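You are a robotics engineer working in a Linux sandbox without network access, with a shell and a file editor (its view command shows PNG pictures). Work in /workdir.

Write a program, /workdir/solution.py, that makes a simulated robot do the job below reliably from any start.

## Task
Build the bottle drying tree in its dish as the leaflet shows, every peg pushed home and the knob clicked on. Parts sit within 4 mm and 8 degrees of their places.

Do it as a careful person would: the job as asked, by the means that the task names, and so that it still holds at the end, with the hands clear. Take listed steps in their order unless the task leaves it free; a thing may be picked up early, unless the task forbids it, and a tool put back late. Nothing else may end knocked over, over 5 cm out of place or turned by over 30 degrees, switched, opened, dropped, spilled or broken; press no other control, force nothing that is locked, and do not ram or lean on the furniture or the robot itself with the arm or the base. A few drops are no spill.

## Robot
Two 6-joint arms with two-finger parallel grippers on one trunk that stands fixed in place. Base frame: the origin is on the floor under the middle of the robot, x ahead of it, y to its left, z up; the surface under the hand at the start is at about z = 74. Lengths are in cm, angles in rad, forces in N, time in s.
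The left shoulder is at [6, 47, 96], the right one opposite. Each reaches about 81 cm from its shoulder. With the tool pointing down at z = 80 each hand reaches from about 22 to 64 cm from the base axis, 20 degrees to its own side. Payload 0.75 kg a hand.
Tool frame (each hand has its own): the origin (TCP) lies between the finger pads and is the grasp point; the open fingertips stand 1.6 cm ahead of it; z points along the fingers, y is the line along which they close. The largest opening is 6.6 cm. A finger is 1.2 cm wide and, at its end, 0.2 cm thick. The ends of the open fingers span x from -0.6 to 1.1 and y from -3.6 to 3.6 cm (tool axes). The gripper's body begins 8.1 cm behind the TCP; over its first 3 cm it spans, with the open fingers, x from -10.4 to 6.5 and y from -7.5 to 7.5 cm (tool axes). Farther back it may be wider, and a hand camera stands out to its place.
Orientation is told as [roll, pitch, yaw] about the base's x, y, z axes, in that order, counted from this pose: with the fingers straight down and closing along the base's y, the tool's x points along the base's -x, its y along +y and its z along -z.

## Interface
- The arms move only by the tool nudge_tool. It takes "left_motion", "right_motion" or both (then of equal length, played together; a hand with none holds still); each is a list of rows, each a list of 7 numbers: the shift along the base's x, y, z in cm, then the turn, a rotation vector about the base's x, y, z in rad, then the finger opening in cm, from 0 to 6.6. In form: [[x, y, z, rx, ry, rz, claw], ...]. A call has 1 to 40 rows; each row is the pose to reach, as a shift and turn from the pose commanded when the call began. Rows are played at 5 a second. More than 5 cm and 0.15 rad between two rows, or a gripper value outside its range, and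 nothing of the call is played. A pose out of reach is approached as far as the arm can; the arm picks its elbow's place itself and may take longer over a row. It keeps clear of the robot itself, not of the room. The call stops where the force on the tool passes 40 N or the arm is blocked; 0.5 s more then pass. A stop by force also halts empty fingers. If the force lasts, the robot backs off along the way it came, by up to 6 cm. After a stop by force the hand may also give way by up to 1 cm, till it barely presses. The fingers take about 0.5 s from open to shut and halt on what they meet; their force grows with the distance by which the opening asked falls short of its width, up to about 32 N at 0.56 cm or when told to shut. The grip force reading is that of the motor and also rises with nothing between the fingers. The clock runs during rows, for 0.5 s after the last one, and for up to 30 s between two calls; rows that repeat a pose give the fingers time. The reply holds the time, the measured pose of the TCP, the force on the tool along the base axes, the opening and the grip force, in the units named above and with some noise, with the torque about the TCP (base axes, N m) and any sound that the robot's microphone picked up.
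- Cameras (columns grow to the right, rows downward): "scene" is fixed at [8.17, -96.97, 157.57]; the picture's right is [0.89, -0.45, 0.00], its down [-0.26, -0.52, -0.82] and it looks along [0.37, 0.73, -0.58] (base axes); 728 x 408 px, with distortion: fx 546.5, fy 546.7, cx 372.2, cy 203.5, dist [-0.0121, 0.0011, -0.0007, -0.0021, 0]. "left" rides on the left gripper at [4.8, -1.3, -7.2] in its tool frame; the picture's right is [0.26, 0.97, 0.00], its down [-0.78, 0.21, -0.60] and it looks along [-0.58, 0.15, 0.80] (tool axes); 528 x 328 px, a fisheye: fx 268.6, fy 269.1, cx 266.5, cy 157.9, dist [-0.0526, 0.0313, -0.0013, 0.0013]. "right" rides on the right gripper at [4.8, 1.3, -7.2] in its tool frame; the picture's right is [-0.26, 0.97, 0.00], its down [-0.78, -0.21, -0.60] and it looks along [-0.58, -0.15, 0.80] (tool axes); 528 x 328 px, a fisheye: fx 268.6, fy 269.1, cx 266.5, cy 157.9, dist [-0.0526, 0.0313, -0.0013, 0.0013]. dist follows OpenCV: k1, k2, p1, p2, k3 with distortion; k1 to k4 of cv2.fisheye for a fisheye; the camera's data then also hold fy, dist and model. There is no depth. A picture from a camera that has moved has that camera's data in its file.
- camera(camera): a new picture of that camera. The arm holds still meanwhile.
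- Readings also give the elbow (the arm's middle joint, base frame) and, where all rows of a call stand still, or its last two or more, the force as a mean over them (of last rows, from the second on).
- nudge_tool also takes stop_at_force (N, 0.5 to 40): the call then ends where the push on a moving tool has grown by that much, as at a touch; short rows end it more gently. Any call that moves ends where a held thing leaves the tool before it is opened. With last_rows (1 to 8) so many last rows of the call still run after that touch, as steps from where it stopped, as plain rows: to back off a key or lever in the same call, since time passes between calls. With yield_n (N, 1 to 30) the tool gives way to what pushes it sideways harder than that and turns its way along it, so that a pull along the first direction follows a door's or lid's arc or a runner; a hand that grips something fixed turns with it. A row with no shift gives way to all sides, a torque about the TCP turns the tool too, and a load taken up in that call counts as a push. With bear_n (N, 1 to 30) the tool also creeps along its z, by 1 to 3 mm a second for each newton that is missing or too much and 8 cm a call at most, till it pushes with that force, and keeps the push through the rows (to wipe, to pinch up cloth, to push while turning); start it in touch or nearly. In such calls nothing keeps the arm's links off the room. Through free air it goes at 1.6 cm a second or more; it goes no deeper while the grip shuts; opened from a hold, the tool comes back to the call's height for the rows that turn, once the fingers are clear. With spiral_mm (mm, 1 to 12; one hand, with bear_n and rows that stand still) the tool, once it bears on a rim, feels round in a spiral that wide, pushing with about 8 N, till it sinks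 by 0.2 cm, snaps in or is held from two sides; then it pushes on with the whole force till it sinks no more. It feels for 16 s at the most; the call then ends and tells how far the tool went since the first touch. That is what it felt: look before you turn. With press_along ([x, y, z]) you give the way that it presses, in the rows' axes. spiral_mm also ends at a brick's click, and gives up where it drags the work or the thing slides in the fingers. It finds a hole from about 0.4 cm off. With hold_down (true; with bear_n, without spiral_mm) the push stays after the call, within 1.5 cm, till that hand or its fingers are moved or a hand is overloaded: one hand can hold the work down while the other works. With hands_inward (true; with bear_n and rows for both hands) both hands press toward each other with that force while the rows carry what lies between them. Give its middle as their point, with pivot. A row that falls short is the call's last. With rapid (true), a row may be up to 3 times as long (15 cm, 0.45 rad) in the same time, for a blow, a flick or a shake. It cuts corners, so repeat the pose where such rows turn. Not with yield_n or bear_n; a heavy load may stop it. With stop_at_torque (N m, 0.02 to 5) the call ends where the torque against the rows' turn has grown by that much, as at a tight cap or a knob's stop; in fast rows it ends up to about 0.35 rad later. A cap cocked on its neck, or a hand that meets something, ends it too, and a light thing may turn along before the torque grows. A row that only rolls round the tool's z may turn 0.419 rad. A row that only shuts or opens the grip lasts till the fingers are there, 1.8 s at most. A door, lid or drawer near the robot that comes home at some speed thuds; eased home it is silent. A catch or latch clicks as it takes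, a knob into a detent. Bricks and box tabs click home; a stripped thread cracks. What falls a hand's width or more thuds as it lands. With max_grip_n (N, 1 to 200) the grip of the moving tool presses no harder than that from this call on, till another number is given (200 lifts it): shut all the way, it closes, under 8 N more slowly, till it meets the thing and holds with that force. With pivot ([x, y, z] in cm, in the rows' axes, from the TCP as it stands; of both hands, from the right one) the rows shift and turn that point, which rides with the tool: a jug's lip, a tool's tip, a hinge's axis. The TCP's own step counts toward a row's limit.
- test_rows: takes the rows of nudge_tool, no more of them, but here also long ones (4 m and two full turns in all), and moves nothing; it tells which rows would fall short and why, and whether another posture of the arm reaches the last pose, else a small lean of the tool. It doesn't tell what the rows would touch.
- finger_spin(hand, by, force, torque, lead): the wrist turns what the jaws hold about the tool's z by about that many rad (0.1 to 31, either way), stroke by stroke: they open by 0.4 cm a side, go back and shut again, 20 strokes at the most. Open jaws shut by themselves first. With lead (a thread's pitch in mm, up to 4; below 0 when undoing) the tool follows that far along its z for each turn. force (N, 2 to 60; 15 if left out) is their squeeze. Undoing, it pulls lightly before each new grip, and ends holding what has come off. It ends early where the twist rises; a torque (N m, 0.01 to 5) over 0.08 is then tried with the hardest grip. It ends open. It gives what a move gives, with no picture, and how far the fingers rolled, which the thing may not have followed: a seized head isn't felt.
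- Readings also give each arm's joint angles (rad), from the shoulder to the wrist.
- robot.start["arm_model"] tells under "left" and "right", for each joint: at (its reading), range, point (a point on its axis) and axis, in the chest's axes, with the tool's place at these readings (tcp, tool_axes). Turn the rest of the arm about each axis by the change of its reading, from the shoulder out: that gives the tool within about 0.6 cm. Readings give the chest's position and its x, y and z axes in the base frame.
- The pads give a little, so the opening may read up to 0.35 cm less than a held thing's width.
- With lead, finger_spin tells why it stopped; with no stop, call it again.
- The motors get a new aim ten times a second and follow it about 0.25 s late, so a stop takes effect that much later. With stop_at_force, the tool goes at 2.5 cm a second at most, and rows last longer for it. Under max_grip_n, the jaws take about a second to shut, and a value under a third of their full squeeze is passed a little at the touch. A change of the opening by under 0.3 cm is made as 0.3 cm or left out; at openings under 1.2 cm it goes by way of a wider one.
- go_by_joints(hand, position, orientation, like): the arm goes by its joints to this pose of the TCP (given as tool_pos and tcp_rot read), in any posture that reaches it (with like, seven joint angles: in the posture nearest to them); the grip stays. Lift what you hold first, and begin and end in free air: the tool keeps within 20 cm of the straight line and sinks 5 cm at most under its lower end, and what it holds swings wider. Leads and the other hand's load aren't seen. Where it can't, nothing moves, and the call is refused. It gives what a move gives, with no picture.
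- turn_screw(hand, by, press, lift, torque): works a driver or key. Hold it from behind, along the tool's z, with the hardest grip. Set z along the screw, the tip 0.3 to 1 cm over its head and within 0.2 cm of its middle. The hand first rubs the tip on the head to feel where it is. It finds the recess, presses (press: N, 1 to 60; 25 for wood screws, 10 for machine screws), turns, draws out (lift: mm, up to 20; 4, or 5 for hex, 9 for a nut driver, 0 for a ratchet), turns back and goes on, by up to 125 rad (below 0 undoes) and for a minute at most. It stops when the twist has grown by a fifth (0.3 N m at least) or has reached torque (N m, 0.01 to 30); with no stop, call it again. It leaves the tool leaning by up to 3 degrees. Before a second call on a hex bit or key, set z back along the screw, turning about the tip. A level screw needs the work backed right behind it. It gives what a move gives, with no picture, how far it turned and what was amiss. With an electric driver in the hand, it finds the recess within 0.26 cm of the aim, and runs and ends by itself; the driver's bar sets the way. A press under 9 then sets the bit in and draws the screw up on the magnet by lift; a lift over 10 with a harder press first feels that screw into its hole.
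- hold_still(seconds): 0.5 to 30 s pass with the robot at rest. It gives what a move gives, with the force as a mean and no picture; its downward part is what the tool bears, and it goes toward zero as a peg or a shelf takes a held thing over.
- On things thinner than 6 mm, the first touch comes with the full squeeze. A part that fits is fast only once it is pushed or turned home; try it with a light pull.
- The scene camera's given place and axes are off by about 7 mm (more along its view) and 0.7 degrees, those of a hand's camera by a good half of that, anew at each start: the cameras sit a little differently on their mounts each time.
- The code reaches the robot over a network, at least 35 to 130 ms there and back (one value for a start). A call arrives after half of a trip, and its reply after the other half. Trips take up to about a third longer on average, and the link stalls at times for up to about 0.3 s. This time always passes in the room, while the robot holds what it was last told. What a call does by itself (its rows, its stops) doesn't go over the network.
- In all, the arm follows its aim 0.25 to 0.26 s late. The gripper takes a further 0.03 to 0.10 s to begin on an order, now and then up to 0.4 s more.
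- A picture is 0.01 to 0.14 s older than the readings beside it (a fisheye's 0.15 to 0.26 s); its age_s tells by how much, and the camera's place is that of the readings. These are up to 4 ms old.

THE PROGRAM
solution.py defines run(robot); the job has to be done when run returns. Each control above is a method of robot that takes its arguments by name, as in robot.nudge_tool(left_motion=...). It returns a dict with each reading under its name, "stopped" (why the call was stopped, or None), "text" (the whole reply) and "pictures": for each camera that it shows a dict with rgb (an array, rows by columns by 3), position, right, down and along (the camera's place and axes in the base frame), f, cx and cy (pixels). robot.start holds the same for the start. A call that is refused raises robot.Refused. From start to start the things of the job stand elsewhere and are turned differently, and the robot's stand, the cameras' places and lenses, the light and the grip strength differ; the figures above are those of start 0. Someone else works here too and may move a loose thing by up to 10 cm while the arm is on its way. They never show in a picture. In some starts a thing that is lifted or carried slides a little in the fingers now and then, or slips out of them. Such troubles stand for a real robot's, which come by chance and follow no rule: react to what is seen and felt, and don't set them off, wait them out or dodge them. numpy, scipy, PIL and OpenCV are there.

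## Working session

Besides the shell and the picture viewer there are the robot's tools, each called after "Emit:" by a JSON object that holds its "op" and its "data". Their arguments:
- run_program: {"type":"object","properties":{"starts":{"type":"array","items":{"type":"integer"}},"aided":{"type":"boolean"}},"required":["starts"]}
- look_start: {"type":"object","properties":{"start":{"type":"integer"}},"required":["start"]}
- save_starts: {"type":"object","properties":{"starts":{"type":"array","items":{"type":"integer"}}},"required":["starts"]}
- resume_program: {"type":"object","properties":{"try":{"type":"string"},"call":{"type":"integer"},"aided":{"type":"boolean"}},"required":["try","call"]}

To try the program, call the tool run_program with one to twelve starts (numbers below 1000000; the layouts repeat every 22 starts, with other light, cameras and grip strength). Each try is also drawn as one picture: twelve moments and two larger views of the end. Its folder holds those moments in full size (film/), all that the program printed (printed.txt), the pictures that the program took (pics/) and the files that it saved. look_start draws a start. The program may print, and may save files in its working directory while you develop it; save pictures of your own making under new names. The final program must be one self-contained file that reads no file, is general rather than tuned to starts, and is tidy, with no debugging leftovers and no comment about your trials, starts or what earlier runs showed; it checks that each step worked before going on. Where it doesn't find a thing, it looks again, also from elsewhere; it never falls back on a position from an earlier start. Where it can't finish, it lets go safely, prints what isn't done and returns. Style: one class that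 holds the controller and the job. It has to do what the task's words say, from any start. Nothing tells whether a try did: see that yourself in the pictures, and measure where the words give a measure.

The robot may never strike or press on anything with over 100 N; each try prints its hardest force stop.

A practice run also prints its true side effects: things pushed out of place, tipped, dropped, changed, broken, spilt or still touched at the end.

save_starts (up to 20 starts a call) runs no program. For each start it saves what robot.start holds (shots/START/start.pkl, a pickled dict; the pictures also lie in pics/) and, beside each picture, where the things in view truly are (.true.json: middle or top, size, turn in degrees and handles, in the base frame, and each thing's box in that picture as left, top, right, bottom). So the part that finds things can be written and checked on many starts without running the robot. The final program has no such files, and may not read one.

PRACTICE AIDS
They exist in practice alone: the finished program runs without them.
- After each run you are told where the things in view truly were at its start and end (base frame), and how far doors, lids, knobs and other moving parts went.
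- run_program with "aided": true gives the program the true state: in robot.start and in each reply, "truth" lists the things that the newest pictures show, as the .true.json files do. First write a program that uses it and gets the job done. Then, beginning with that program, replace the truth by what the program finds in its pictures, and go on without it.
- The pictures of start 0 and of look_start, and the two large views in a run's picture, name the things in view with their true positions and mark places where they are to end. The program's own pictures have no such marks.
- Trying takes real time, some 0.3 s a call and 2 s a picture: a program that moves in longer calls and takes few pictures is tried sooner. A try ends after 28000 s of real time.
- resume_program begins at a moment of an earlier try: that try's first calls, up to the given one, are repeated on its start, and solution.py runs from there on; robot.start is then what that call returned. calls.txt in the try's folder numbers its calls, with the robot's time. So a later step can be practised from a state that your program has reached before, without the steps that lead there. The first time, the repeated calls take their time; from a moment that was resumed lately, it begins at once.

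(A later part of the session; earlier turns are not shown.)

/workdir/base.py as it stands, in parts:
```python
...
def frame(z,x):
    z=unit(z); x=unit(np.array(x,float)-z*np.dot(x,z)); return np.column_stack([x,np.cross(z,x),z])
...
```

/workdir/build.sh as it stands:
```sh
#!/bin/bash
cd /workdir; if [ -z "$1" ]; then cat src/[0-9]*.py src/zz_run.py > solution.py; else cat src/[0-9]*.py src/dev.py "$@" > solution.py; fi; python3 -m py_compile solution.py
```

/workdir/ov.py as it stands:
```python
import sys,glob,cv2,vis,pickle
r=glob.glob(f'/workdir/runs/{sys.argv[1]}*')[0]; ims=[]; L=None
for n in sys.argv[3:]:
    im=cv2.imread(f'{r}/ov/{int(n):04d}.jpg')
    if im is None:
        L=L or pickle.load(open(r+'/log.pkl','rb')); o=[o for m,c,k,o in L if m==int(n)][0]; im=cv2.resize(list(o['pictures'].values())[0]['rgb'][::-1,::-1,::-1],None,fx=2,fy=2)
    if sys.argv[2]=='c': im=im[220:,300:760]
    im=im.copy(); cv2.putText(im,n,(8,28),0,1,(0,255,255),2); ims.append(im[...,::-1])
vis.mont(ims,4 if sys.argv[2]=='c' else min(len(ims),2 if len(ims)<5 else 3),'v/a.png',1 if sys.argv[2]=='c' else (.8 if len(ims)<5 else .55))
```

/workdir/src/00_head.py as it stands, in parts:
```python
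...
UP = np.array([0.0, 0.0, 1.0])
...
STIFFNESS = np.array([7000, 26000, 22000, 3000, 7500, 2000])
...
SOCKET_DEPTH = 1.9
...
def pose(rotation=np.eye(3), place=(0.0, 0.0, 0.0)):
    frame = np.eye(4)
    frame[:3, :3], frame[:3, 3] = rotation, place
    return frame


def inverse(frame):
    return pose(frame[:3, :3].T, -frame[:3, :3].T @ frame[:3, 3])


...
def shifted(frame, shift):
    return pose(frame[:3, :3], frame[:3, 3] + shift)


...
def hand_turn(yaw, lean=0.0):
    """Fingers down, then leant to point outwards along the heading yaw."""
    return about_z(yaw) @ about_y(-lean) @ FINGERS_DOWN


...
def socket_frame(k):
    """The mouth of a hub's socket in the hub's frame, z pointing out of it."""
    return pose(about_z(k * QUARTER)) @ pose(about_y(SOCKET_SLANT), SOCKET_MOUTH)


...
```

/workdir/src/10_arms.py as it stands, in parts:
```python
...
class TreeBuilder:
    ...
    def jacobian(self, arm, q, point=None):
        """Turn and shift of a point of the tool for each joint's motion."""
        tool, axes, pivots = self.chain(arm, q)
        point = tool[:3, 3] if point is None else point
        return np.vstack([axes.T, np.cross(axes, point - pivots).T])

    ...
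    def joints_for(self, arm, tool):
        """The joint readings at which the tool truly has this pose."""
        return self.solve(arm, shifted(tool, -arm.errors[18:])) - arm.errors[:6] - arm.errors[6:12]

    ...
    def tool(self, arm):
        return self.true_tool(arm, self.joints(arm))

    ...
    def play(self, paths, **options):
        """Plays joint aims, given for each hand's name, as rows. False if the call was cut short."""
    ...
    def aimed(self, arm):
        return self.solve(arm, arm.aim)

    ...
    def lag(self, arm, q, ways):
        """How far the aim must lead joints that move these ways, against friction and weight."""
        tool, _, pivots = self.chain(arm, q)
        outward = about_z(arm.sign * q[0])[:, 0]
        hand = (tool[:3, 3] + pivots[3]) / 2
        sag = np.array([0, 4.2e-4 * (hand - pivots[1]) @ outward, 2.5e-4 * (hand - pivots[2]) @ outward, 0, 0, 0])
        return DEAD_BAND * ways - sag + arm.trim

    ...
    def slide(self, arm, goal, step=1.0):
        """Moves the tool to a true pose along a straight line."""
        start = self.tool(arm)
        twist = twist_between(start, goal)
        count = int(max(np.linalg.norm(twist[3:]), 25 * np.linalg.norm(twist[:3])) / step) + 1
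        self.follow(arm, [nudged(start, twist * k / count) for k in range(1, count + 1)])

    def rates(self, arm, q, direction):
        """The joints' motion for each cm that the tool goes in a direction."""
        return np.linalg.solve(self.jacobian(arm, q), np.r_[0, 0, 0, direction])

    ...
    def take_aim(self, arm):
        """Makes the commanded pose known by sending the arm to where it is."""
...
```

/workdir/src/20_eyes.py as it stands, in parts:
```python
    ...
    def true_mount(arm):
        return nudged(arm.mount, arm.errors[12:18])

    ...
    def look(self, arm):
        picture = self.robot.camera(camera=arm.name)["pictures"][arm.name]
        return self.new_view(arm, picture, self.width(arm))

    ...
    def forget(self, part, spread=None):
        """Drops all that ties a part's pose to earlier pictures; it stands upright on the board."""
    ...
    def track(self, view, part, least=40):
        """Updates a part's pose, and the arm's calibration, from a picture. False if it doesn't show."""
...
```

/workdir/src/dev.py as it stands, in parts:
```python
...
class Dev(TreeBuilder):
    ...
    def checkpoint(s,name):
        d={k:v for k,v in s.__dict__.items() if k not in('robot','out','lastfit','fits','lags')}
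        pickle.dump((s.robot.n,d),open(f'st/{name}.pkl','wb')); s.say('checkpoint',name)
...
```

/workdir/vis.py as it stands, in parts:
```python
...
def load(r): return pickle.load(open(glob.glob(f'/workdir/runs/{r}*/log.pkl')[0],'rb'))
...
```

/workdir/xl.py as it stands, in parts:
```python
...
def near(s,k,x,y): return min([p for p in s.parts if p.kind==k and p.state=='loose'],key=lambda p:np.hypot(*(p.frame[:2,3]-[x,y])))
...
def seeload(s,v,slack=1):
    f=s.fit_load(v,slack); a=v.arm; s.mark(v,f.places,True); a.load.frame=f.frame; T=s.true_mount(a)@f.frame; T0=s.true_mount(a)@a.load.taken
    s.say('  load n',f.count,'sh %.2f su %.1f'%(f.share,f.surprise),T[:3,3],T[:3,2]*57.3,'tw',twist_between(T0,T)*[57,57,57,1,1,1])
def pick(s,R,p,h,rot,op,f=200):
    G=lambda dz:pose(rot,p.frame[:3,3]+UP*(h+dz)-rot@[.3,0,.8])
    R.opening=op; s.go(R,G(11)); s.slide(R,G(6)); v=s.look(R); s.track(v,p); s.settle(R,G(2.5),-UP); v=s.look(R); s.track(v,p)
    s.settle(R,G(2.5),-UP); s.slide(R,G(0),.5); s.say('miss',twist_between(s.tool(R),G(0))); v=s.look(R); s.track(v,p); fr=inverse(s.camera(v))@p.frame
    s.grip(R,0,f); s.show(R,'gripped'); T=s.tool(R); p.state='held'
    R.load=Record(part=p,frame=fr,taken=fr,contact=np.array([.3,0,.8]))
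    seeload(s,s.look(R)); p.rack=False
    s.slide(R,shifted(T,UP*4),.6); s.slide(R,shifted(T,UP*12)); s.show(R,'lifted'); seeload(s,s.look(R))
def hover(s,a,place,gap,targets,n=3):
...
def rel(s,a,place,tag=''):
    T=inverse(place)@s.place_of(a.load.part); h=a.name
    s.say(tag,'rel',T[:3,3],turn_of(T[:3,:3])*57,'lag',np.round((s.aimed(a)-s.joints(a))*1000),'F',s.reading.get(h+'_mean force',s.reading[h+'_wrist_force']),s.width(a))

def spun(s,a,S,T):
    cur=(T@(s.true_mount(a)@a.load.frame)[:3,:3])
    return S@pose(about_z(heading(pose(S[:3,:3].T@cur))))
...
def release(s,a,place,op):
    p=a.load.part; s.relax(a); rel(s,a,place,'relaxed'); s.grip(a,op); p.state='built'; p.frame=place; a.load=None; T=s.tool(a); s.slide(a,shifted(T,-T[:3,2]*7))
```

View /workdir/v/a.png

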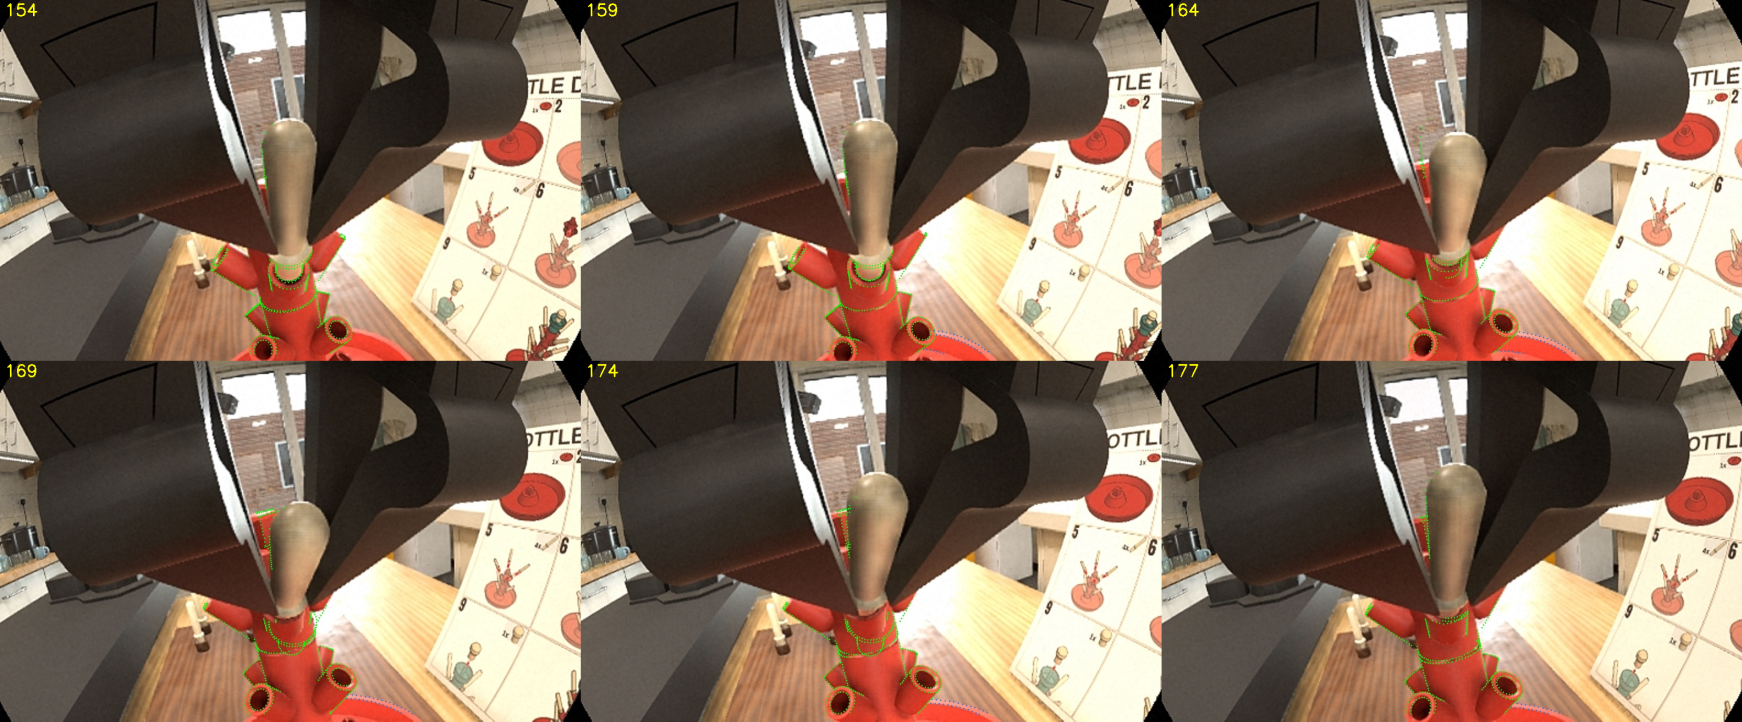

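View /workdir/runs/013_start13/film.png

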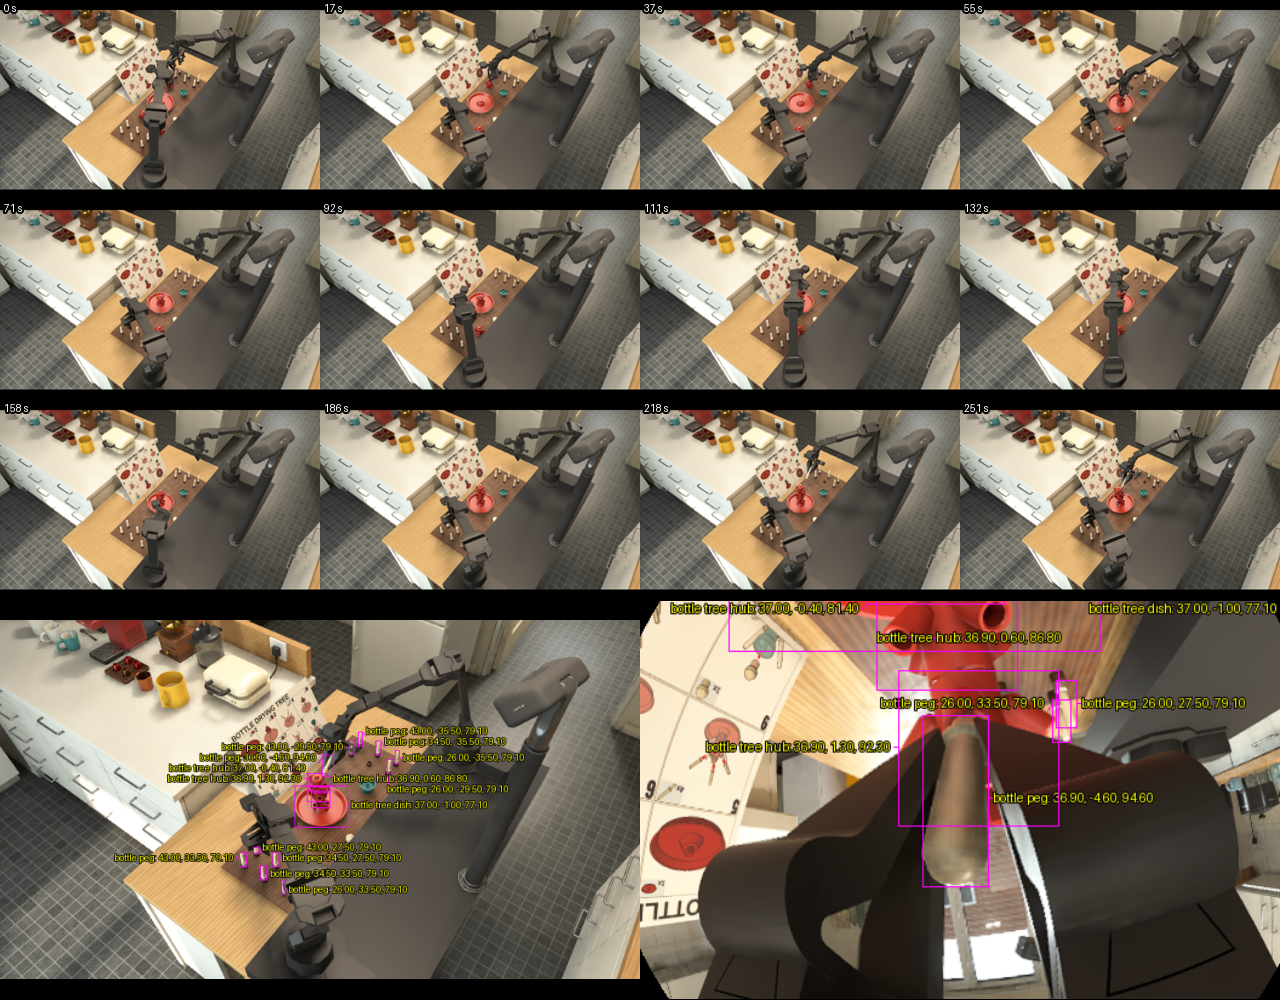

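```bash
cd /workdir
cat > x6.py <<'E'
RESUME='/workdir/runs/013_start13/st/hover.pkl'
def press2(s,items):
    paths={}
    for arm,goal,direction,push in items:
        q=s.joints_for(arm,goal); give=s.jacobian(arm,q)[3:].T@push/STIFFNESS
        aim=q+s.lag(arm,q,np.sign(s.rates(arm,q,direction)))+give; a0=s.aimed(arm)
        paths[arm.name]=[a0+(aim-a0)*k for k in (.33,.67,1,1)]
    s.play(paths)
def job(s):
    L,R=s.arms['left'],s.arms['right']; s.take_aim(R); s.take_aim(L)
    H=sorted([p for p in s.parts if p.kind=='hub'],key=lambda p:p.frame[2,3]); h=H[-1]; d=near(s,'dish',0,0)
    p=near(s,'peg',34.5,27.5); pick(s,L,p,4.2,hand_turn(-.9),3); s.slide(L,shifted(s.tool(L),UP*8))
    ks={R.name:np.argmin([(h.frame@socket_frame(k))[1,3] for k in range(4)])}; ks['left']=(ks['right']+2)%4
    place=lambda a:spun(s,a,h.frame@socket_frame(ks[a.name])@pose(place=-UP*SOCKET_DEPTH),hand_turn(1.57*a.sign,.715))
    hover(s,L,lambda:place(L),2.4,H); hover(s,R,lambda:place(R),2.4,H); s.checkpoint('both')
    P={a.name:place(a) for a in (L,R)}; G={a.name:P[a.name]@inverse(s.true_mount(a)@a.load.frame) for a in (L,R)}
    left=lambda a:(s.tool(a)[:3,3]-G[a.name][:3,3])@P[a.name][:3,2]
    F=0
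    for i in range(30):
        l={a.name:left(a) for a in (L,R)}
        press2(s,[(a,shifted(G[a.name],P[a.name][:3,2]*(l[a.name]-.35)),-P[a.name][:3,2],-P[a.name][:3,2]*F) for a in (L,R)])
        for a in (L,R): rel(s,a,P[a.name],'F=%.0f %s'%(F,a.name[0]))
        if i%4==3:
            for a in (L,R):
                v=s.look(a); old=a.load.frame; seeload(s,v,3); a.load.frame=old
                for q in H[:2]: s.forget(q,[.03,.03,.05,.5,.5,.1]); s.track(v,q)
        if max(l[a.name]-left(a) for a in (L,R))<.22: F+=3
        if F>25: break
    press2(s,[(a,s.tool(a),-P[a.name][:3,2],np.zeros(3)) for a in (L,R)])
    for a in (L,R): s.look(a)
    for a in (L,R): release(s,a,P[a.name],3); s.look(a)
    s.checkpoint('pushed')
E
./build.sh xl.py x6.py
```

```text
(no output)
```

Emit:
{"op": "resume_program", "data": {"try": "runs/013_start13", "call": 154, "aided": true}}

```text
start 13: the program ran to its end; ended at 327 s after 79 calls; force stops 0; side effects: none; picture: runs/014_start13/film.png
truly, at the start (base frame, cm): bottle tree dish middle [37.0, -1.0, 77.1], turned -90.0 degrees; bottle tree hub middle [39.6, 15.2, 78.5], turned -114.0 degrees; bottle peg middle [26.0, 27.5, 79.1], turned -90.0 degrees; bottle peg middle [34.5, 27.5, 79.1], turned -90.0 degrees; bottle peg middle [43.0, 27.5, 79.1], turned -90.0 degrees; bottle peg middle [26.0, 33.5, 79.1], turned -90.0 degrees; bottle tree hub middle [41.5, -18.5, 78.5], turned -90.0 degrees; bottle peg middle [34.5, 33.5, 79.1], turned -90.0 degrees; bottle peg middle [43.0, 33.5, 79.1], turned -90.0 degrees; bottle peg middle [26.0, -29.5, 79.1], turned -90.0 degrees; bottle peg middle [34.5, -29.5, 79.1], turned -90.0 degrees; bottle tree hub middle [23.4, 18.9, 78.5], turned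 15.0 degrees; bottle peg middle [43.0, -29.5, 79.1], turned -90.0 degrees; bottle peg middle [26.0, -35.5, 79.1], turned -90.0 degrees; bottle peg middle [34.5, -35.5, 79.1], turned -90.0 degrees; bottle peg middle [43.0, -35.5, 79.1], turned -90.0 degrees
truly, at the end (base frame, cm): bottle tree dish middle [37.0, -1.0, 77.1], turned -90.0 degrees; bottle tree hub middle [37.0, -1.0, 86.5], turned -136.0 degrees; bottle peg middle [26.0, 27.5, 79.1], turned -90.0 degrees; bottle peg middle [31.0, 14.0, 75.8], turned -140.0 degrees; bottle peg middle [43.0, 27.5, 79.1], turned -90.0 degrees; bottle peg middle [26.0, 33.5, 79.1], turned -90.0 degrees; bottle tree hub middle [37.0, -1.0, 81.1], turned -90.0 degrees; bottle peg middle [34.5, 33.5, 79.1], turned -90.0 degrees; bottle peg middle [43.0, 33.5, 79.1], turned -90.0 degrees; bottle peg middle [26.0, -29.5, 79.1], turned -90.0 degrees; bottle peg middle [37.0, -5.6, 93.4], turned -39.0 degrees; bottle tree hub middle [37.1, -1.0, 91.9], turned -1.0 degrees; bottle peg middle [43.0, -29.5, 79.1], turned -90.0 degrees; bottle peg middle [26.0, -35.5, 79.1], turned -90.0 degrees; bottle peg middle [34.5, -35.5, 79.1], turned -90.0 degrees; bottle peg middle [43.0, -35.5, 79.1], turned -90.0 degrees
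```

```bash
cd /workdir && cat runs/014*/dev.txt | cut -c1-190
```

```text
[159 233]   track l peg 60 True n 181 sh 0.72 su 3.5 [34.52 27.48 75.01] yaw -90.0 tilt 0.1 d [-0.  0.  0.]
[164 242]   track l peg 60 True n 242 sh 0.68 su 1.5 [34.52 27.48 75.01] yaw -90.0 tilt 0.1 d [-0.  0.  0.]
[166 246] miss [ 0.    0.   -0.   -0.04  0.05  0.05]
[167 246]   track l peg 60 True n 285 sh 0.76 su 0.3 [34.52 27.48 75.01] yaw -90.0 tilt 0.1 d [ 0. -0. -0.]
[168 247] gripped left [34.74 27.19 79.97] lag [ 3. -7. -0.  3.  3.  2.] F [0.8, 0.4, 4.5] w 1.04 32.9
[169 247]   load n 169 sh 0.70 su 0.8 [0.34 0.01 4.98] [  0.01  -0.17 -57.3 ] tw [-0.12 -0.09 -0.01 -0.05  0.04 -0.  ]
[171 252] lifted left [34.73 27.17 92.4 ] lag [ -0. -23. -14.   3.  -5.  -1.] F [-0.5, 0.6, -2.2] w 1.04 32.9
[172 252]   load n 95 sh 0.64 su 0.7 [ 0.34 -0.02  4.96] [  0.02   0.01 -57.3 ] tw [ 0.06 -0.1  -0.   -0.05  0.01 -0.02]
[176 258]   load n 96 sh 0.67 su 1.3 [ 0.36 -0.01  4.93] [ -0.39  -0.05 -57.3 ] tw [ 0.    0.31 -0.02 -0.03  0.02 -0.05]
[176 258]   track l hub 48 True n 193 sh 0.78 su 1.0 [36.94 -1.04 82.9 ] yaw -135.2 tilt 0.6 d [-0.   -0.01 -0.02]
[176 258]   track l hub 108 True n 231 sh 0.60 su 1.5 [36.95 -1.09 88.32] yaw -0.2 tilt 0.7 d [ 0.    0.03 -0.03]
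[176 258]   hover miss [-0.29  0.39  0.17] [-0.19 -0.17 -1.4 ]
[180 265]   load n 96 sh 0.78 su 1.9 [ 0.36 -0.01  4.91] [ -0.41   0.04 -57.3 ] tw [ 0.1   0.3  -0.01 -0.03  0.01 -0.07]
[180 265]   track l hub 48 True n 220 sh 0.80 su 2.8 [36.94 -1.07 82.89] yaw -135.2 tilt 0.5 d [ 0.   -0.01 -0.01]
[180 265]   track l hub 108 True n 194 sh 0.65 su 2.5 [36.96 -1.1  88.33] yaw -0.2 tilt 0.7 d [ 0.01 -0.    0.01]
[180 265]   hover miss [-0.2  -0.09  0.12] [-0.01  0.09  0.17]
[185 273]   load n 97 sh 0.79 su 5.4 [ 0.4  -0.05  4.84] [ -0.91   0.39 -57.29] tw [ 0.45  0.78  0.01  0.   -0.02 -0.14]
[185 273]   track l hub 48 True n 218 sh 0.76 su 2.0 [36.94 -1.06 82.88] yaw -135.2 tilt 0.4 d [-0.   -0.01 -0.01]
[185 273]   track l hub 108 True n 217 sh 0.65 su 3.1 [36.96 -1.11 88.32] yaw -0.2 tilt 0.6 d [-0.   -0.01 -0.  ]
[185 273]   hover miss [-0.57 -0.38  0.07] [ 0.04 -0.07  0.01]
[188 275]   load n 88 sh 0.69 su 3.8 [ 0.17 -0.02  5.05] [  0.04   0.2  -57.3 ] tw [ 0.26 -0.34 -0.05 -0.12  0.02 -0.07]
[188 275]   track r hub 48 True n 217 sh 0.90 su 0.3 [36.94 -1.07 82.88] yaw -135.2 tilt 0.4 d [-0.  0. -0.]
[188 275]   track r hub 108 True n 226 sh 0.75 su 0.3 [36.95 -1.12 88.32] yaw -0.2 tilt 0.6 d [-0. -0. -0.]
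[188 275]   hover miss [-0.15  0.16 -0.1 ] [ 0.02  0.03 -0.94]
[193 284]   load n 88 sh 0.75 su 4.1 [ 0.17 -0.01  5.05] [ -0.01   0.1  -57.3 ] tw [ 0.17 -0.3  -0.06 -0.12  0.03 -0.07]
[193 284]   track r hub 78 False n 17 sh 0.71 su 2.0 [36.96 -0.99 77.69] yaw -90.3 tilt 0.3 d [0. 0. 0.]
[193 284]   track r hub 48 True n 226 sh 0.91 su 0.1 [36.94 -1.07 82.88] yaw -135.2 tilt 0.4 d [-0. -0. -0.]
[193 284]   track r hub 108 True n 208 sh 0.80 su 0.7 [36.95 -1.12 88.31] yaw -0.2 tilt 0.6 d [-0. -0. -0.]
[193 284]   hover miss [ 0.3  -0.1   0.07] [ 0.02 -0.01 -0.01]
[198 292]   load n 88 sh 0.76 su 4.0 [ 0.17 -0.01  5.05] [ -0.02   0.1  -57.3 ] tw [ 0.17 -0.29 -0.06 -0.12  0.03 -0.07]
[198 292]   track r hub 78 False n 14 sh 0.71 su 3.3 [36.96 -0.99 77.69] yaw -90.3 tilt 0.3 d [0. 0. 0.]
[198 292]   track r hub 48 True n 225 sh 0.92 su 0.4 [36.94 -1.07 82.87] yaw -135.2 tilt 0.4 d [ 0. -0. -0.]
[198 292]   track r hub 108 True n 211 sh 0.79 su 0.5 [36.95 -1.12 88.31] yaw -0.2 tilt 0.7 d [-0. -0. -0.]
[198 292]   hover miss [0.1  0.12 0.05] [ 0.05 -0.02  0.04]
[198 292] checkpoint both
[199 294] F=0 l rel [0.19 0.64 2.24] [ 0.64  0.01 -0.23] lag [  4.  -8.  -3.  12.  -1. -13.] F [1.0, -1.1, 0.8] 1.04
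[199 294] F=0 r rel [0.08 0.03 2.  ] [ 0.03 -0.29  0.21] lag [  1.  -5. -17.  14.   2. -10.] F [-2.6, -2.4, -0.3] 1.04
[200 295] F=0 l rel [0.2  0.64 2.22] [ 0.74 -0.03 -0.32] lag [  5.  -5.  -5.  10.  -1. -10.] F [1.5, -0.5, 1.7] 1.04
[200 295] F=0 r rel [0.02 0.08 1.72] [ 0.24 -0.24  0.25] lag [  1.  -2. -20.  11.   4.  -8.] F [-2.5, -2.3, 1.2] 1.04
[201 296] F=0 l rel [0.18 0.66 2.2 ] [ 0.73 -0.04 -0.41] lag [ 6. -6. -4. 10. -2. -8.] F [0.1, 2.2, 3.8] 1.04
[201 296] F=0 r rel [0.05 0.19 1.62] [ 0.23 -0.09  0.16] lag [  6.  -1. -16.   9.  -3.  -7.] F [-3.8, -5.9, 3.1] 1.04
[202 298] F=3 l rel [0.16 0.65 2.2 ] [ 0.73 -0.04 -0.41] lag [15. -1. -3. 10. -2. -7.] F [0.2, 4.7, 7.4] 1.04
[202 298] F=3 r rel [0.07 0.29 1.47] [0.41 0.01 0.45] lag [ 16.   1. -13.   4.  -1.   3.] F [-2.1, -6.2, 4.7] 1.04
[203 298]   load n 98 sh 0.80 su 1.1 [0.31 0.02 5.11] [ -0.62   0.01 -57.3 ] tw [ 0.05  0.46  0.01 -0.09  0.04  0.12]
[203 298]   track l hub 48 True n 183 sh 0.77 su 0.5 [36.99 -1.11 82.84] yaw -134.4 tilt 0.6 d [ 0.05 -0.03 -0.03]
[204 298]   load n 81 sh 0.67 su 1.0 [0.22 0.04 5.04] [ -0.32  -0.28 -57.3 ] tw [-0.2  -0.01 -0.02 -0.06  0.08 -0.08]
[204 298]   track r hub 48 True n 219 sh 0.88 su 0.6 [36.98 -1.07 82.86] yaw -134.0 tilt 0.7 d [-0.01  0.04  0.02]
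[205 300] F=6 l rel [0.13 0.69 2.19] [ 0.98 -0.11 -0.33] lag [25.  4. -5.  3.  3. -2.] F [0.0, 6.3, 7.1] 1.04
[205 300] F=6 r rel [0.12 0.32 1.34] [0.52 0.06 0.32] lag [ 26.   5. -12.   1.   1.   5.] F [-0.6, -6.5, 6.4] 1.04
[206 301] F=9 l rel [0.14 0.76 2.16] [ 1.26 -0.23 -0.25] lag [34.  9. -5. -4.  8.  3.] F [0.6, 7.4, 11.6] 1.04
[206 301] F=9 r rel [0.14 0.24 1.04] [ 0.38 -0.06  0.24] lag [ 32.   6. -10.   4.   3.   1.] F [-1.3, -8.5, 8.3] 1.04
[207 302] F=9 l rel [0.18 0.77 2.15] [ 1.25 -0.17 -0.33] lag [32. 10. -4. -0.  8.  1.] F [1.5, 7.8, 11.5] 1.04
[207 302] F=9 r rel [0.11 0.15 0.9 ] [0.22 0.07 0.15] lag [ 34.  10. -12.   4.  -3.   1.] F [-2.7, -10.7, 9.2] 1.04
[208 304] F=12 l rel [0.1  0.64 2.15] [ 1.01  0.01 -0.55] lag [41. 15. -4.  5.  5.  1.] F [-0.4, 9.9, 11.5] 1.04
[208 304] F=12 r rel [0.02 0.14 0.52] [ 0.31 -0.15  0.36] lag [ 36.  12. -10.   7.   6.  -2.] F [-0.7, -10.1, 8.8] 1.04
[209 304]   load n 97 sh 0.80 su 0.5 [0.29 0.01 4.94] [  0.11   0.05 -57.3 ] tw [ 0.09 -0.26  0.03 -0.11  0.03 -0.05]
[209 304]   track l hub 48 True n 185 sh 0.82 su 0.6 [36.96 -1.13 82.83] yaw -135.3 tilt 0.3 d [-0.03 -0.06 -0.02]
[210 304]   load n 60 sh 0.75 su 1.2 [ 0.12 -0.02  5.02] [  0.55   0.24 -57.3 ] tw [ 0.31 -0.87  0.02 -0.16  0.02 -0.1 ]
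[210 304]   track r hub 78 False n 15 sh 0.73 su 0.3 [36.96 -0.99 77.69] yaw -90.3 tilt 0.3 d [0. 0. 0.]
[210 304]   track r hub 48 True n 249 sh 0.86 su 0.4 [36.96 -1.06 82.85] yaw -134.8 tilt 0.8 d [0.   0.07 0.01]
[211 306] F=12 l rel [0.1  0.64 2.13] [ 1.08  0.05 -0.46] lag [40. 15. -5.  5.  8. -1.] F [-0.7, 11.2, 10.6] 1.04
[211 306] F=12 r rel [-0.01  0.05  0.19] [-0.06  0.04  0.1 ] lag [38. 11. -7.  8. -3. -7.] F [-0.6, -9.8, 8.9] 1.04
[212 307] F=12 l rel [0.08 0.65 2.13] [ 0.99  0.12 -0.54] lag [41. 15. -3.  9.  5. -2.] F [-0.7, 12.0, 12.0] 1.04
[212 307] F=12 r rel [ 0.02  0.04 -0.04] [-0.08 -0.02  0.02] lag [ 40.  13.  -9.  11.  -5. -10.] F [-1.9, -12.4, 11.4] 1.04
[213 308] F=12 l rel [0.02 0.66 2.14] [ 0.98  0.2  -0.63] lag [42. 15. -2. 10.  5. -2.] F [-0.6, 12.8, 13.5] 1.04
[213 308] F=12 r rel [ 0.01  0.12 -0.07] [ 0.09 -0.02 -0.07] lag [ 42.  18. -10.  11.  -6. -11.] F [-2.8, -15.5, 14.0] 1.04
[214 310] F=15 l rel [0.01 0.66 2.15] [ 0.95  0.08 -0.41] lag [51. 18.  1.  8.  3. -2.] F [0.6, 12.9, 14.7] 1.04
[214 310] F=15 r rel [ 0.06  0.19 -0.21] [0.03 0.03 0.01] lag [51. 17. -3. 10. -8. -9.] F [-3.3, -14.1, 14.5] 1.04
[215 310]   load n 95 sh 0.78 su 1.2 [ 0.31 -0.02  4.77] [  0.52   0.23 -57.3 ] tw [ 0.27 -0.68  0.03 -0.09  0.   -0.22]
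[215 310]   track l hub 48 True n 184 sh 0.80 su 0.5 [36.97 -1.09 82.82] yaw -135.3 tilt 0.4 d [ 0.01 -0.03 -0.03]
[216 310]   load n 55 sh 0.73 su 1.9 [ 0.07 -0.03  4.92] [  0.86   0.14 -57.29] tw [ 0.22 -1.19  0.02 -0.22  0.02 -0.2 ]
[216 310]   track r hub 78 False n 18 sh 0.78 su 0.4 [36.96 -0.99 77.69] yaw -90.3 tilt 0.3 d [0. 0. 0.]
[216 310]   track r hub 48 True n 255 sh 0.82 su 0.4 [36.98 -1.04 82.84] yaw -134.8 tilt 1.0 d [0.01 0.05 0.02]
[217 312] F=18 l rel [-0.06  0.52  1.97] [ 0.51  0.07 -0.42] lag [60. 17.  6. 10. -2. -2.] F [-2.4, 14.7, 15.3] 1.06
[217 312] F=18 r rel [-0.06  0.16 -0.56] [ 0.17 -0.09  0.18] lag [ 54.  20.  -3.  10.   2. -10.] F [-2.1, -15.3, 15.3] 1.06
[218 313] F=18 l rel [-0.11  0.55  1.88] [ 0.51  0.07 -0.42] lag [62. 18.  6. 10. -5. -2.] F [0.5, 14.1, 14.2] 1.04
[218 313] F=18 r rel [ 0.01  0.13 -0.72] [0.02 0.02 0.  ] lag [ 58.  22.  -4.  10.  -6. -10.] F [-0.8, -15.8, 15.3] 1.04
[219 314] F=21 l rel [-0.1   0.52  1.75] [ 0.7   0.02 -0.37] lag [70. 24.  3.  5.  1.  2.] F [0.4, 16.8, 16.7] 1.04
[219 314] F=21 r rel [-0.01  0.21 -0.8 ] [0.24 0.02 0.38] lag [67. 29. -3.  9. -3. -2.] F [-2.6, -20.9, 18.8] 1.04
[220 316] F=24 l rel [-0.16  0.59  1.75] [ 0.9   0.12 -0.24] lag [80. 31.  3.  6.  3. -0.] F [-0.6, 21.2, 21.0] 1.04
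[220 316] F=24 r rel [ 0.02  0.26 -0.82] [ 0.39 -0.1   0.43] lag [76. 35. -3. 10. -0. -2.] F [-1.8, -21.5, 21.4] 1.04
[221 316]   load n 87 sh 0.72 su 4.8 [0.15 0.04 4.56] [  1.31  -0.3  -57.28] tw [-0.26 -1.47  0.05 -0.25  0.07 -0.43]
[221 316]   track l hub 48 True n 197 sh 0.75 su 0.4 [37.05 -0.97 82.84] yaw -135.5 tilt 0.3 d [0.07 0.06 0.01]
[222 316]   load n 35 sh 0.91 su 2.5 [-0.   -0.04  4.96] [  0.37   0.14 -57.3 ] tw [ 0.22 -0.71 -0.01 -0.29  0.01 -0.16]
[222 316]   track r hub 78 False n 15 sh 0.67 su 0.2 [36.96 -0.99 77.69] yaw -90.3 tilt 0.3 d [0. 0. 0.]
[222 316]   track r hub 48 True n 254 sh 0.87 su 0.3 [37.01 -0.99 82.84] yaw -135.1 tilt 1.1 d [-0.04 -0.01 -0.01]
[226 319] relaxed rel [-0.14  0.7   1.74] [ 0.77 -0.04 -0.32] lag [ -1. -19. -10.   4.   5.   0.] F [1.1, -0.3, 0.9] 1.04
[227 320]   !! None {'heard': 'thud'}
[230 324] relaxed rel [-0.17  0.36 -0.81] [0.19 0.14 0.52] lag [ -4. -18.  -5.   9.  -1.  -6.] F [-1.4, -1.0, -0.2] 1.04
[233 327] checkpoint pushed
```

```bash
cd /workdir && python3 - <<'E'
import pickle,numpy as np
L=pickle.load(open('runs/014_start13/log.pkl','rb'))
for n,k,kw,o in L:
    if 181<=n<=203 and k!='camera': print(n,k,[a for a in kw],o['left_tool_pos'],o['left_tcp_rot'],o['left_joint angles'],o['left_wrist_force'],'|',o['right_tool_pos'])
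print([ (kw) for n,k,kw,o in L if n==199][0]); print([o['text'] for n,k,kw,o in L if n==199][0][:1500])
E
python3 ov.py 014 f 185 198 203 223 224 233
```

```text
181 nudge_tool ['left_motion'] [36.85, 5.42, 95.57] [-0.065, -0.677, -1.536] [0.742, 0.326, 0.0, 1.634, 0.712, 0.852, -1.21] [-1.6, 2.1, 0.4] | [36.79, -7.86, 95.99]
182 nudge_tool ['left_motion'] [36.77, 5.64, 95.48] [-0.061, -0.675, -1.529] [0.742, 0.318, 0.0, 1.651, 0.707, 0.84, -1.204] [-2.9, 4.5, -0.2] | [36.8, -7.86, 95.99]
183 nudge_tool ['left_motion'] [36.97, 5.56, 95.73] [-0.068, -0.674, -1.527] [0.74, 0.325, 0.0, 1.632, 0.703, 0.857, -1.196] [-3.9, 2.8, -2.0] | [36.8, -7.86, 96.0]
184 nudge_tool ['left_motion'] [36.96, 5.47, 95.52] [-0.066, -0.675, -1.525] [0.742, 0.326, 0.0, 1.635, 0.707, 0.848, -1.199] [-2.6, 3.1, -0.3] | [36.8, -7.86, 96.0]
186 nudge_tool ['right_motion'] [36.97, 5.45, 95.54] [-0.065, -0.675, -1.527] [0.742, 0.326, 0.0, 1.634, 0.707, 0.848, -1.199] [-3.4, 2.8, -0.8] | [36.88, -11.16, 99.61]
187 nudge_tool ['right_motion'] [36.98, 5.43, 95.56] [-0.065, -0.675, -1.527] [0.742, 0.326, 0.0, 1.634, 0.707, 0.848, -1.199] [-2.7, 3.2, -0.1] | [36.79, -8.48, 96.63]
189 nudge_tool ['right_motion'] [36.99, 5.41, 95.56] [-0.063, -0.677, -1.529] [0.742, 0.326, 0.0, 1.632, 0.707, 0.848, -1.199] [-2.7, 3.1, -0.2] | [36.8, -7.74, 96.16]
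190 nudge_tool ['right_motion'] [37.0, 5.39, 95.58] [-0.063, -0.677, -1.529] [0.742, 0.328, 0.0, 1.632, 0.707, 0.848, -1.199] [-2.5, 3.1, -0.4] | [36.76, -7.84, 95.8]
191 nudge_tool ['right_motion'] [37.01, 5.36, 95.59] [-0.063, -0.678, -1.531] [0.742, 0.328, 0.0, 1.63, 0.707, 0.848, -1.199] [-2.0, 1.7, 0.8] | [36.92, -7.95, 95.89]
192 nudge_tool ['right_motion'] [37.01, 5.32, 95.63] [-0.061, -0.677, -1.531] [0.744, 0.328, 0.0, 1.63, 0.707, 0.848, -1.199] [-1.8, 1.8, -0.6] | [36.82, -7.82, 95.96]
194 nudge_tool ['right_motion'] [37.02, 5.3, 95.64] [-0.061, -0.679, -1.531] [0.744, 0.328, 0.0, 1.628, 0.707, 0.848, -1.199] [-1.5, 2.7, 0.6] | [36.9, -7.8, 95.95]
195 nudge_tool ['right_motion'] [37.02, 5.29, 95.64] [-0.061, -0.679, -1.532] [0.744, 0.328, 0.0, 1.628, 0.707, 0.848, -1.199] [-1.4, 2.4, 0.1] | [36.89, -7.96, 95.95]
196 nudge_tool ['right_motion'] [37.02, 5.27, 95.64] [-0.061, -0.679, -1.532] [0.744, 0.33, 0.0, 1.628, 0.707, 0.848, -1.199] [-1.7, 1.5, -0.1] | [36.74, -7.82, 95.98]
197 nudge_tool ['right_motion'] [37.01, 5.27, 95.63] [-0.061, -0.679, -1.532] [0.744, 0.33, 0.0, 1.628, 0.707, 0.848, -1.199] [-1.8, 2.2, 0.8] | [36.8, -7.79, 95.93]
199 nudge_tool ['left_motion', 'right_motion'] [37.18, 5.01, 95.69] [-0.047, -0.693, -1.534] [0.745, 0.33, 0.0, 1.632, 0.721, 0.827, -1.213] [1.0, -1.1, 0.8] | [36.88, -7.62, 95.61]
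200 nudge_tool ['left_motion', 'right_motion'] [37.17, 4.99, 95.68] [-0.045, -0.695, -1.536] [0.745, 0.33, 0.0, 1.632, 0.723, 0.826, -1.215] [1.5, -0.5, 1.7] | [36.86, -7.39, 95.44]
201 nudge_tool ['left_motion', 'right_motion'] [37.2, 4.98, 95.66] [-0.044, -0.695, -1.538] [0.745, 0.33, 0.0, 1.634, 0.724, 0.824, -1.218] [0.1, 2.2, 3.8] | [36.98, -7.3, 95.38]
202 nudge_tool ['left_motion', 'right_motion'] [37.2, 5.0, 95.65] [-0.044, -0.695, -1.538] [0.745, 0.33, 0.0, 1.634, 0.724, 0.824, -1.218] [0.2, 4.7, 7.4] | [37.06, -7.18, 95.29]
{'left_motion': [[-0.036312078094020706, -0.0818519966629836, -0.11042873945484644, -0.0036742534823617826, -0.001893359352728491, 0.00016237359527007943, 0.0], [-0.07304022494729168, -0.16421665694170606, -0.2246392422825494, -0.0073842706597479135, -0.0038689101829278713, 0.0004044993788087303, 0.0], [-0.10802584469868748, -0.2422384934887578, -0.3359291850855186, -0.010910893841967681, -0.005810416509470125, 0.0007112494829697516, 0.0], [-0.10802584469868748, -0.2422384934887578, -0.3359291850855186, -0.010910893841967681, -0.005810416509470125, 0.0007112494829697516, 0.0]], 'right_motion': [[0.007541449286634361, 0.06493894887116802, -0.09997083881384583, 0.0005375790285042941, 0.0005971169220310767, 0.00029126758050662335, 0.0], [0.015171472519334372, 0.13157241224026706, -0.20323873750841415, 0.001083784531903213, 0.001209756641491717, 0.0005826198405117261, 0.0], [0.022440854706815117, 0.195979703363113, -0.30372917871230243, 0.0016064504535754, 0.001801873721365783, 0.0008569554644653965, 0.0], [0.022440854706815117, 0.195979703363113, -0.30372917871230243, 0.0016064504535754, 0.001801873721365783, 0.0008569554644653965, 0.0]]}
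t: 293.5
left_tool_pos: [37.18, 5.01, 95.69]
left_tcp_rot: [-0.047, -0.693, -1.534]
left_wrist_force: [1.0, -1.1, 0.8]
left_ft_torque: [0.05, 0.05, -0.02]
left_width: 1.04
left_grasp_force: 32.6
left_joint angles: [0.745, 0.33, 0.0, 1.632, 0.721, 0.827, -1.213]
left_elbow: [17.28, 36.6, 122.51]
right_tool_pos: [36.88, -7.62, 95.61]
right_tcp_rot: [-0.044, -0.714, 1.615]
right_wrist_force: [-2.6, -2.4, -0.3]
right_ft_torque: [-0.04, 0.03, -0.01]
right_width: 1.04
right_grasp_force: 33.2
right_joint angles: [0.71, 0.251, 0.0, 1.763, 0.778, 0.766, -1.367]
right_elbow: [16.01, -38.39, 123.6]
left joints allow a turn about the tool's z of: [1.745, -4.189]
right joints allow a turn about the tool's z of: [4.363, -1.571]
chest position: [-0.01, 0.01, 96.0]
chest axes: [[1.0, 0.0, 0.0], [0.0, 1.0, 0.0], [0.0, 0.0, 1.0]][ WARN:0@0.192] global loadsave.cpp:275 findDecoder imread_('/workdir/runs/014_start13/ov/0223.jpg'): can't open/read file: check file path/integrity
Traceback (most recent call last):
  File "/workdir/ov.py", line 6, in <module>
    L=L or pickle.load(open(r+'/log.pkl','rb')); o=[o for m,c,k,o in L if m==int(n)][0]; im=cv2.resize(list(o['pictures'].values())[0]['rgb'][::-1,::-1,::-1],None,fx=2,fy=2)
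                                                                                                       ~~~~~~~~~~~~~~~~~~~~~~~~~~~~^^^
IndexError: list index out of range
```

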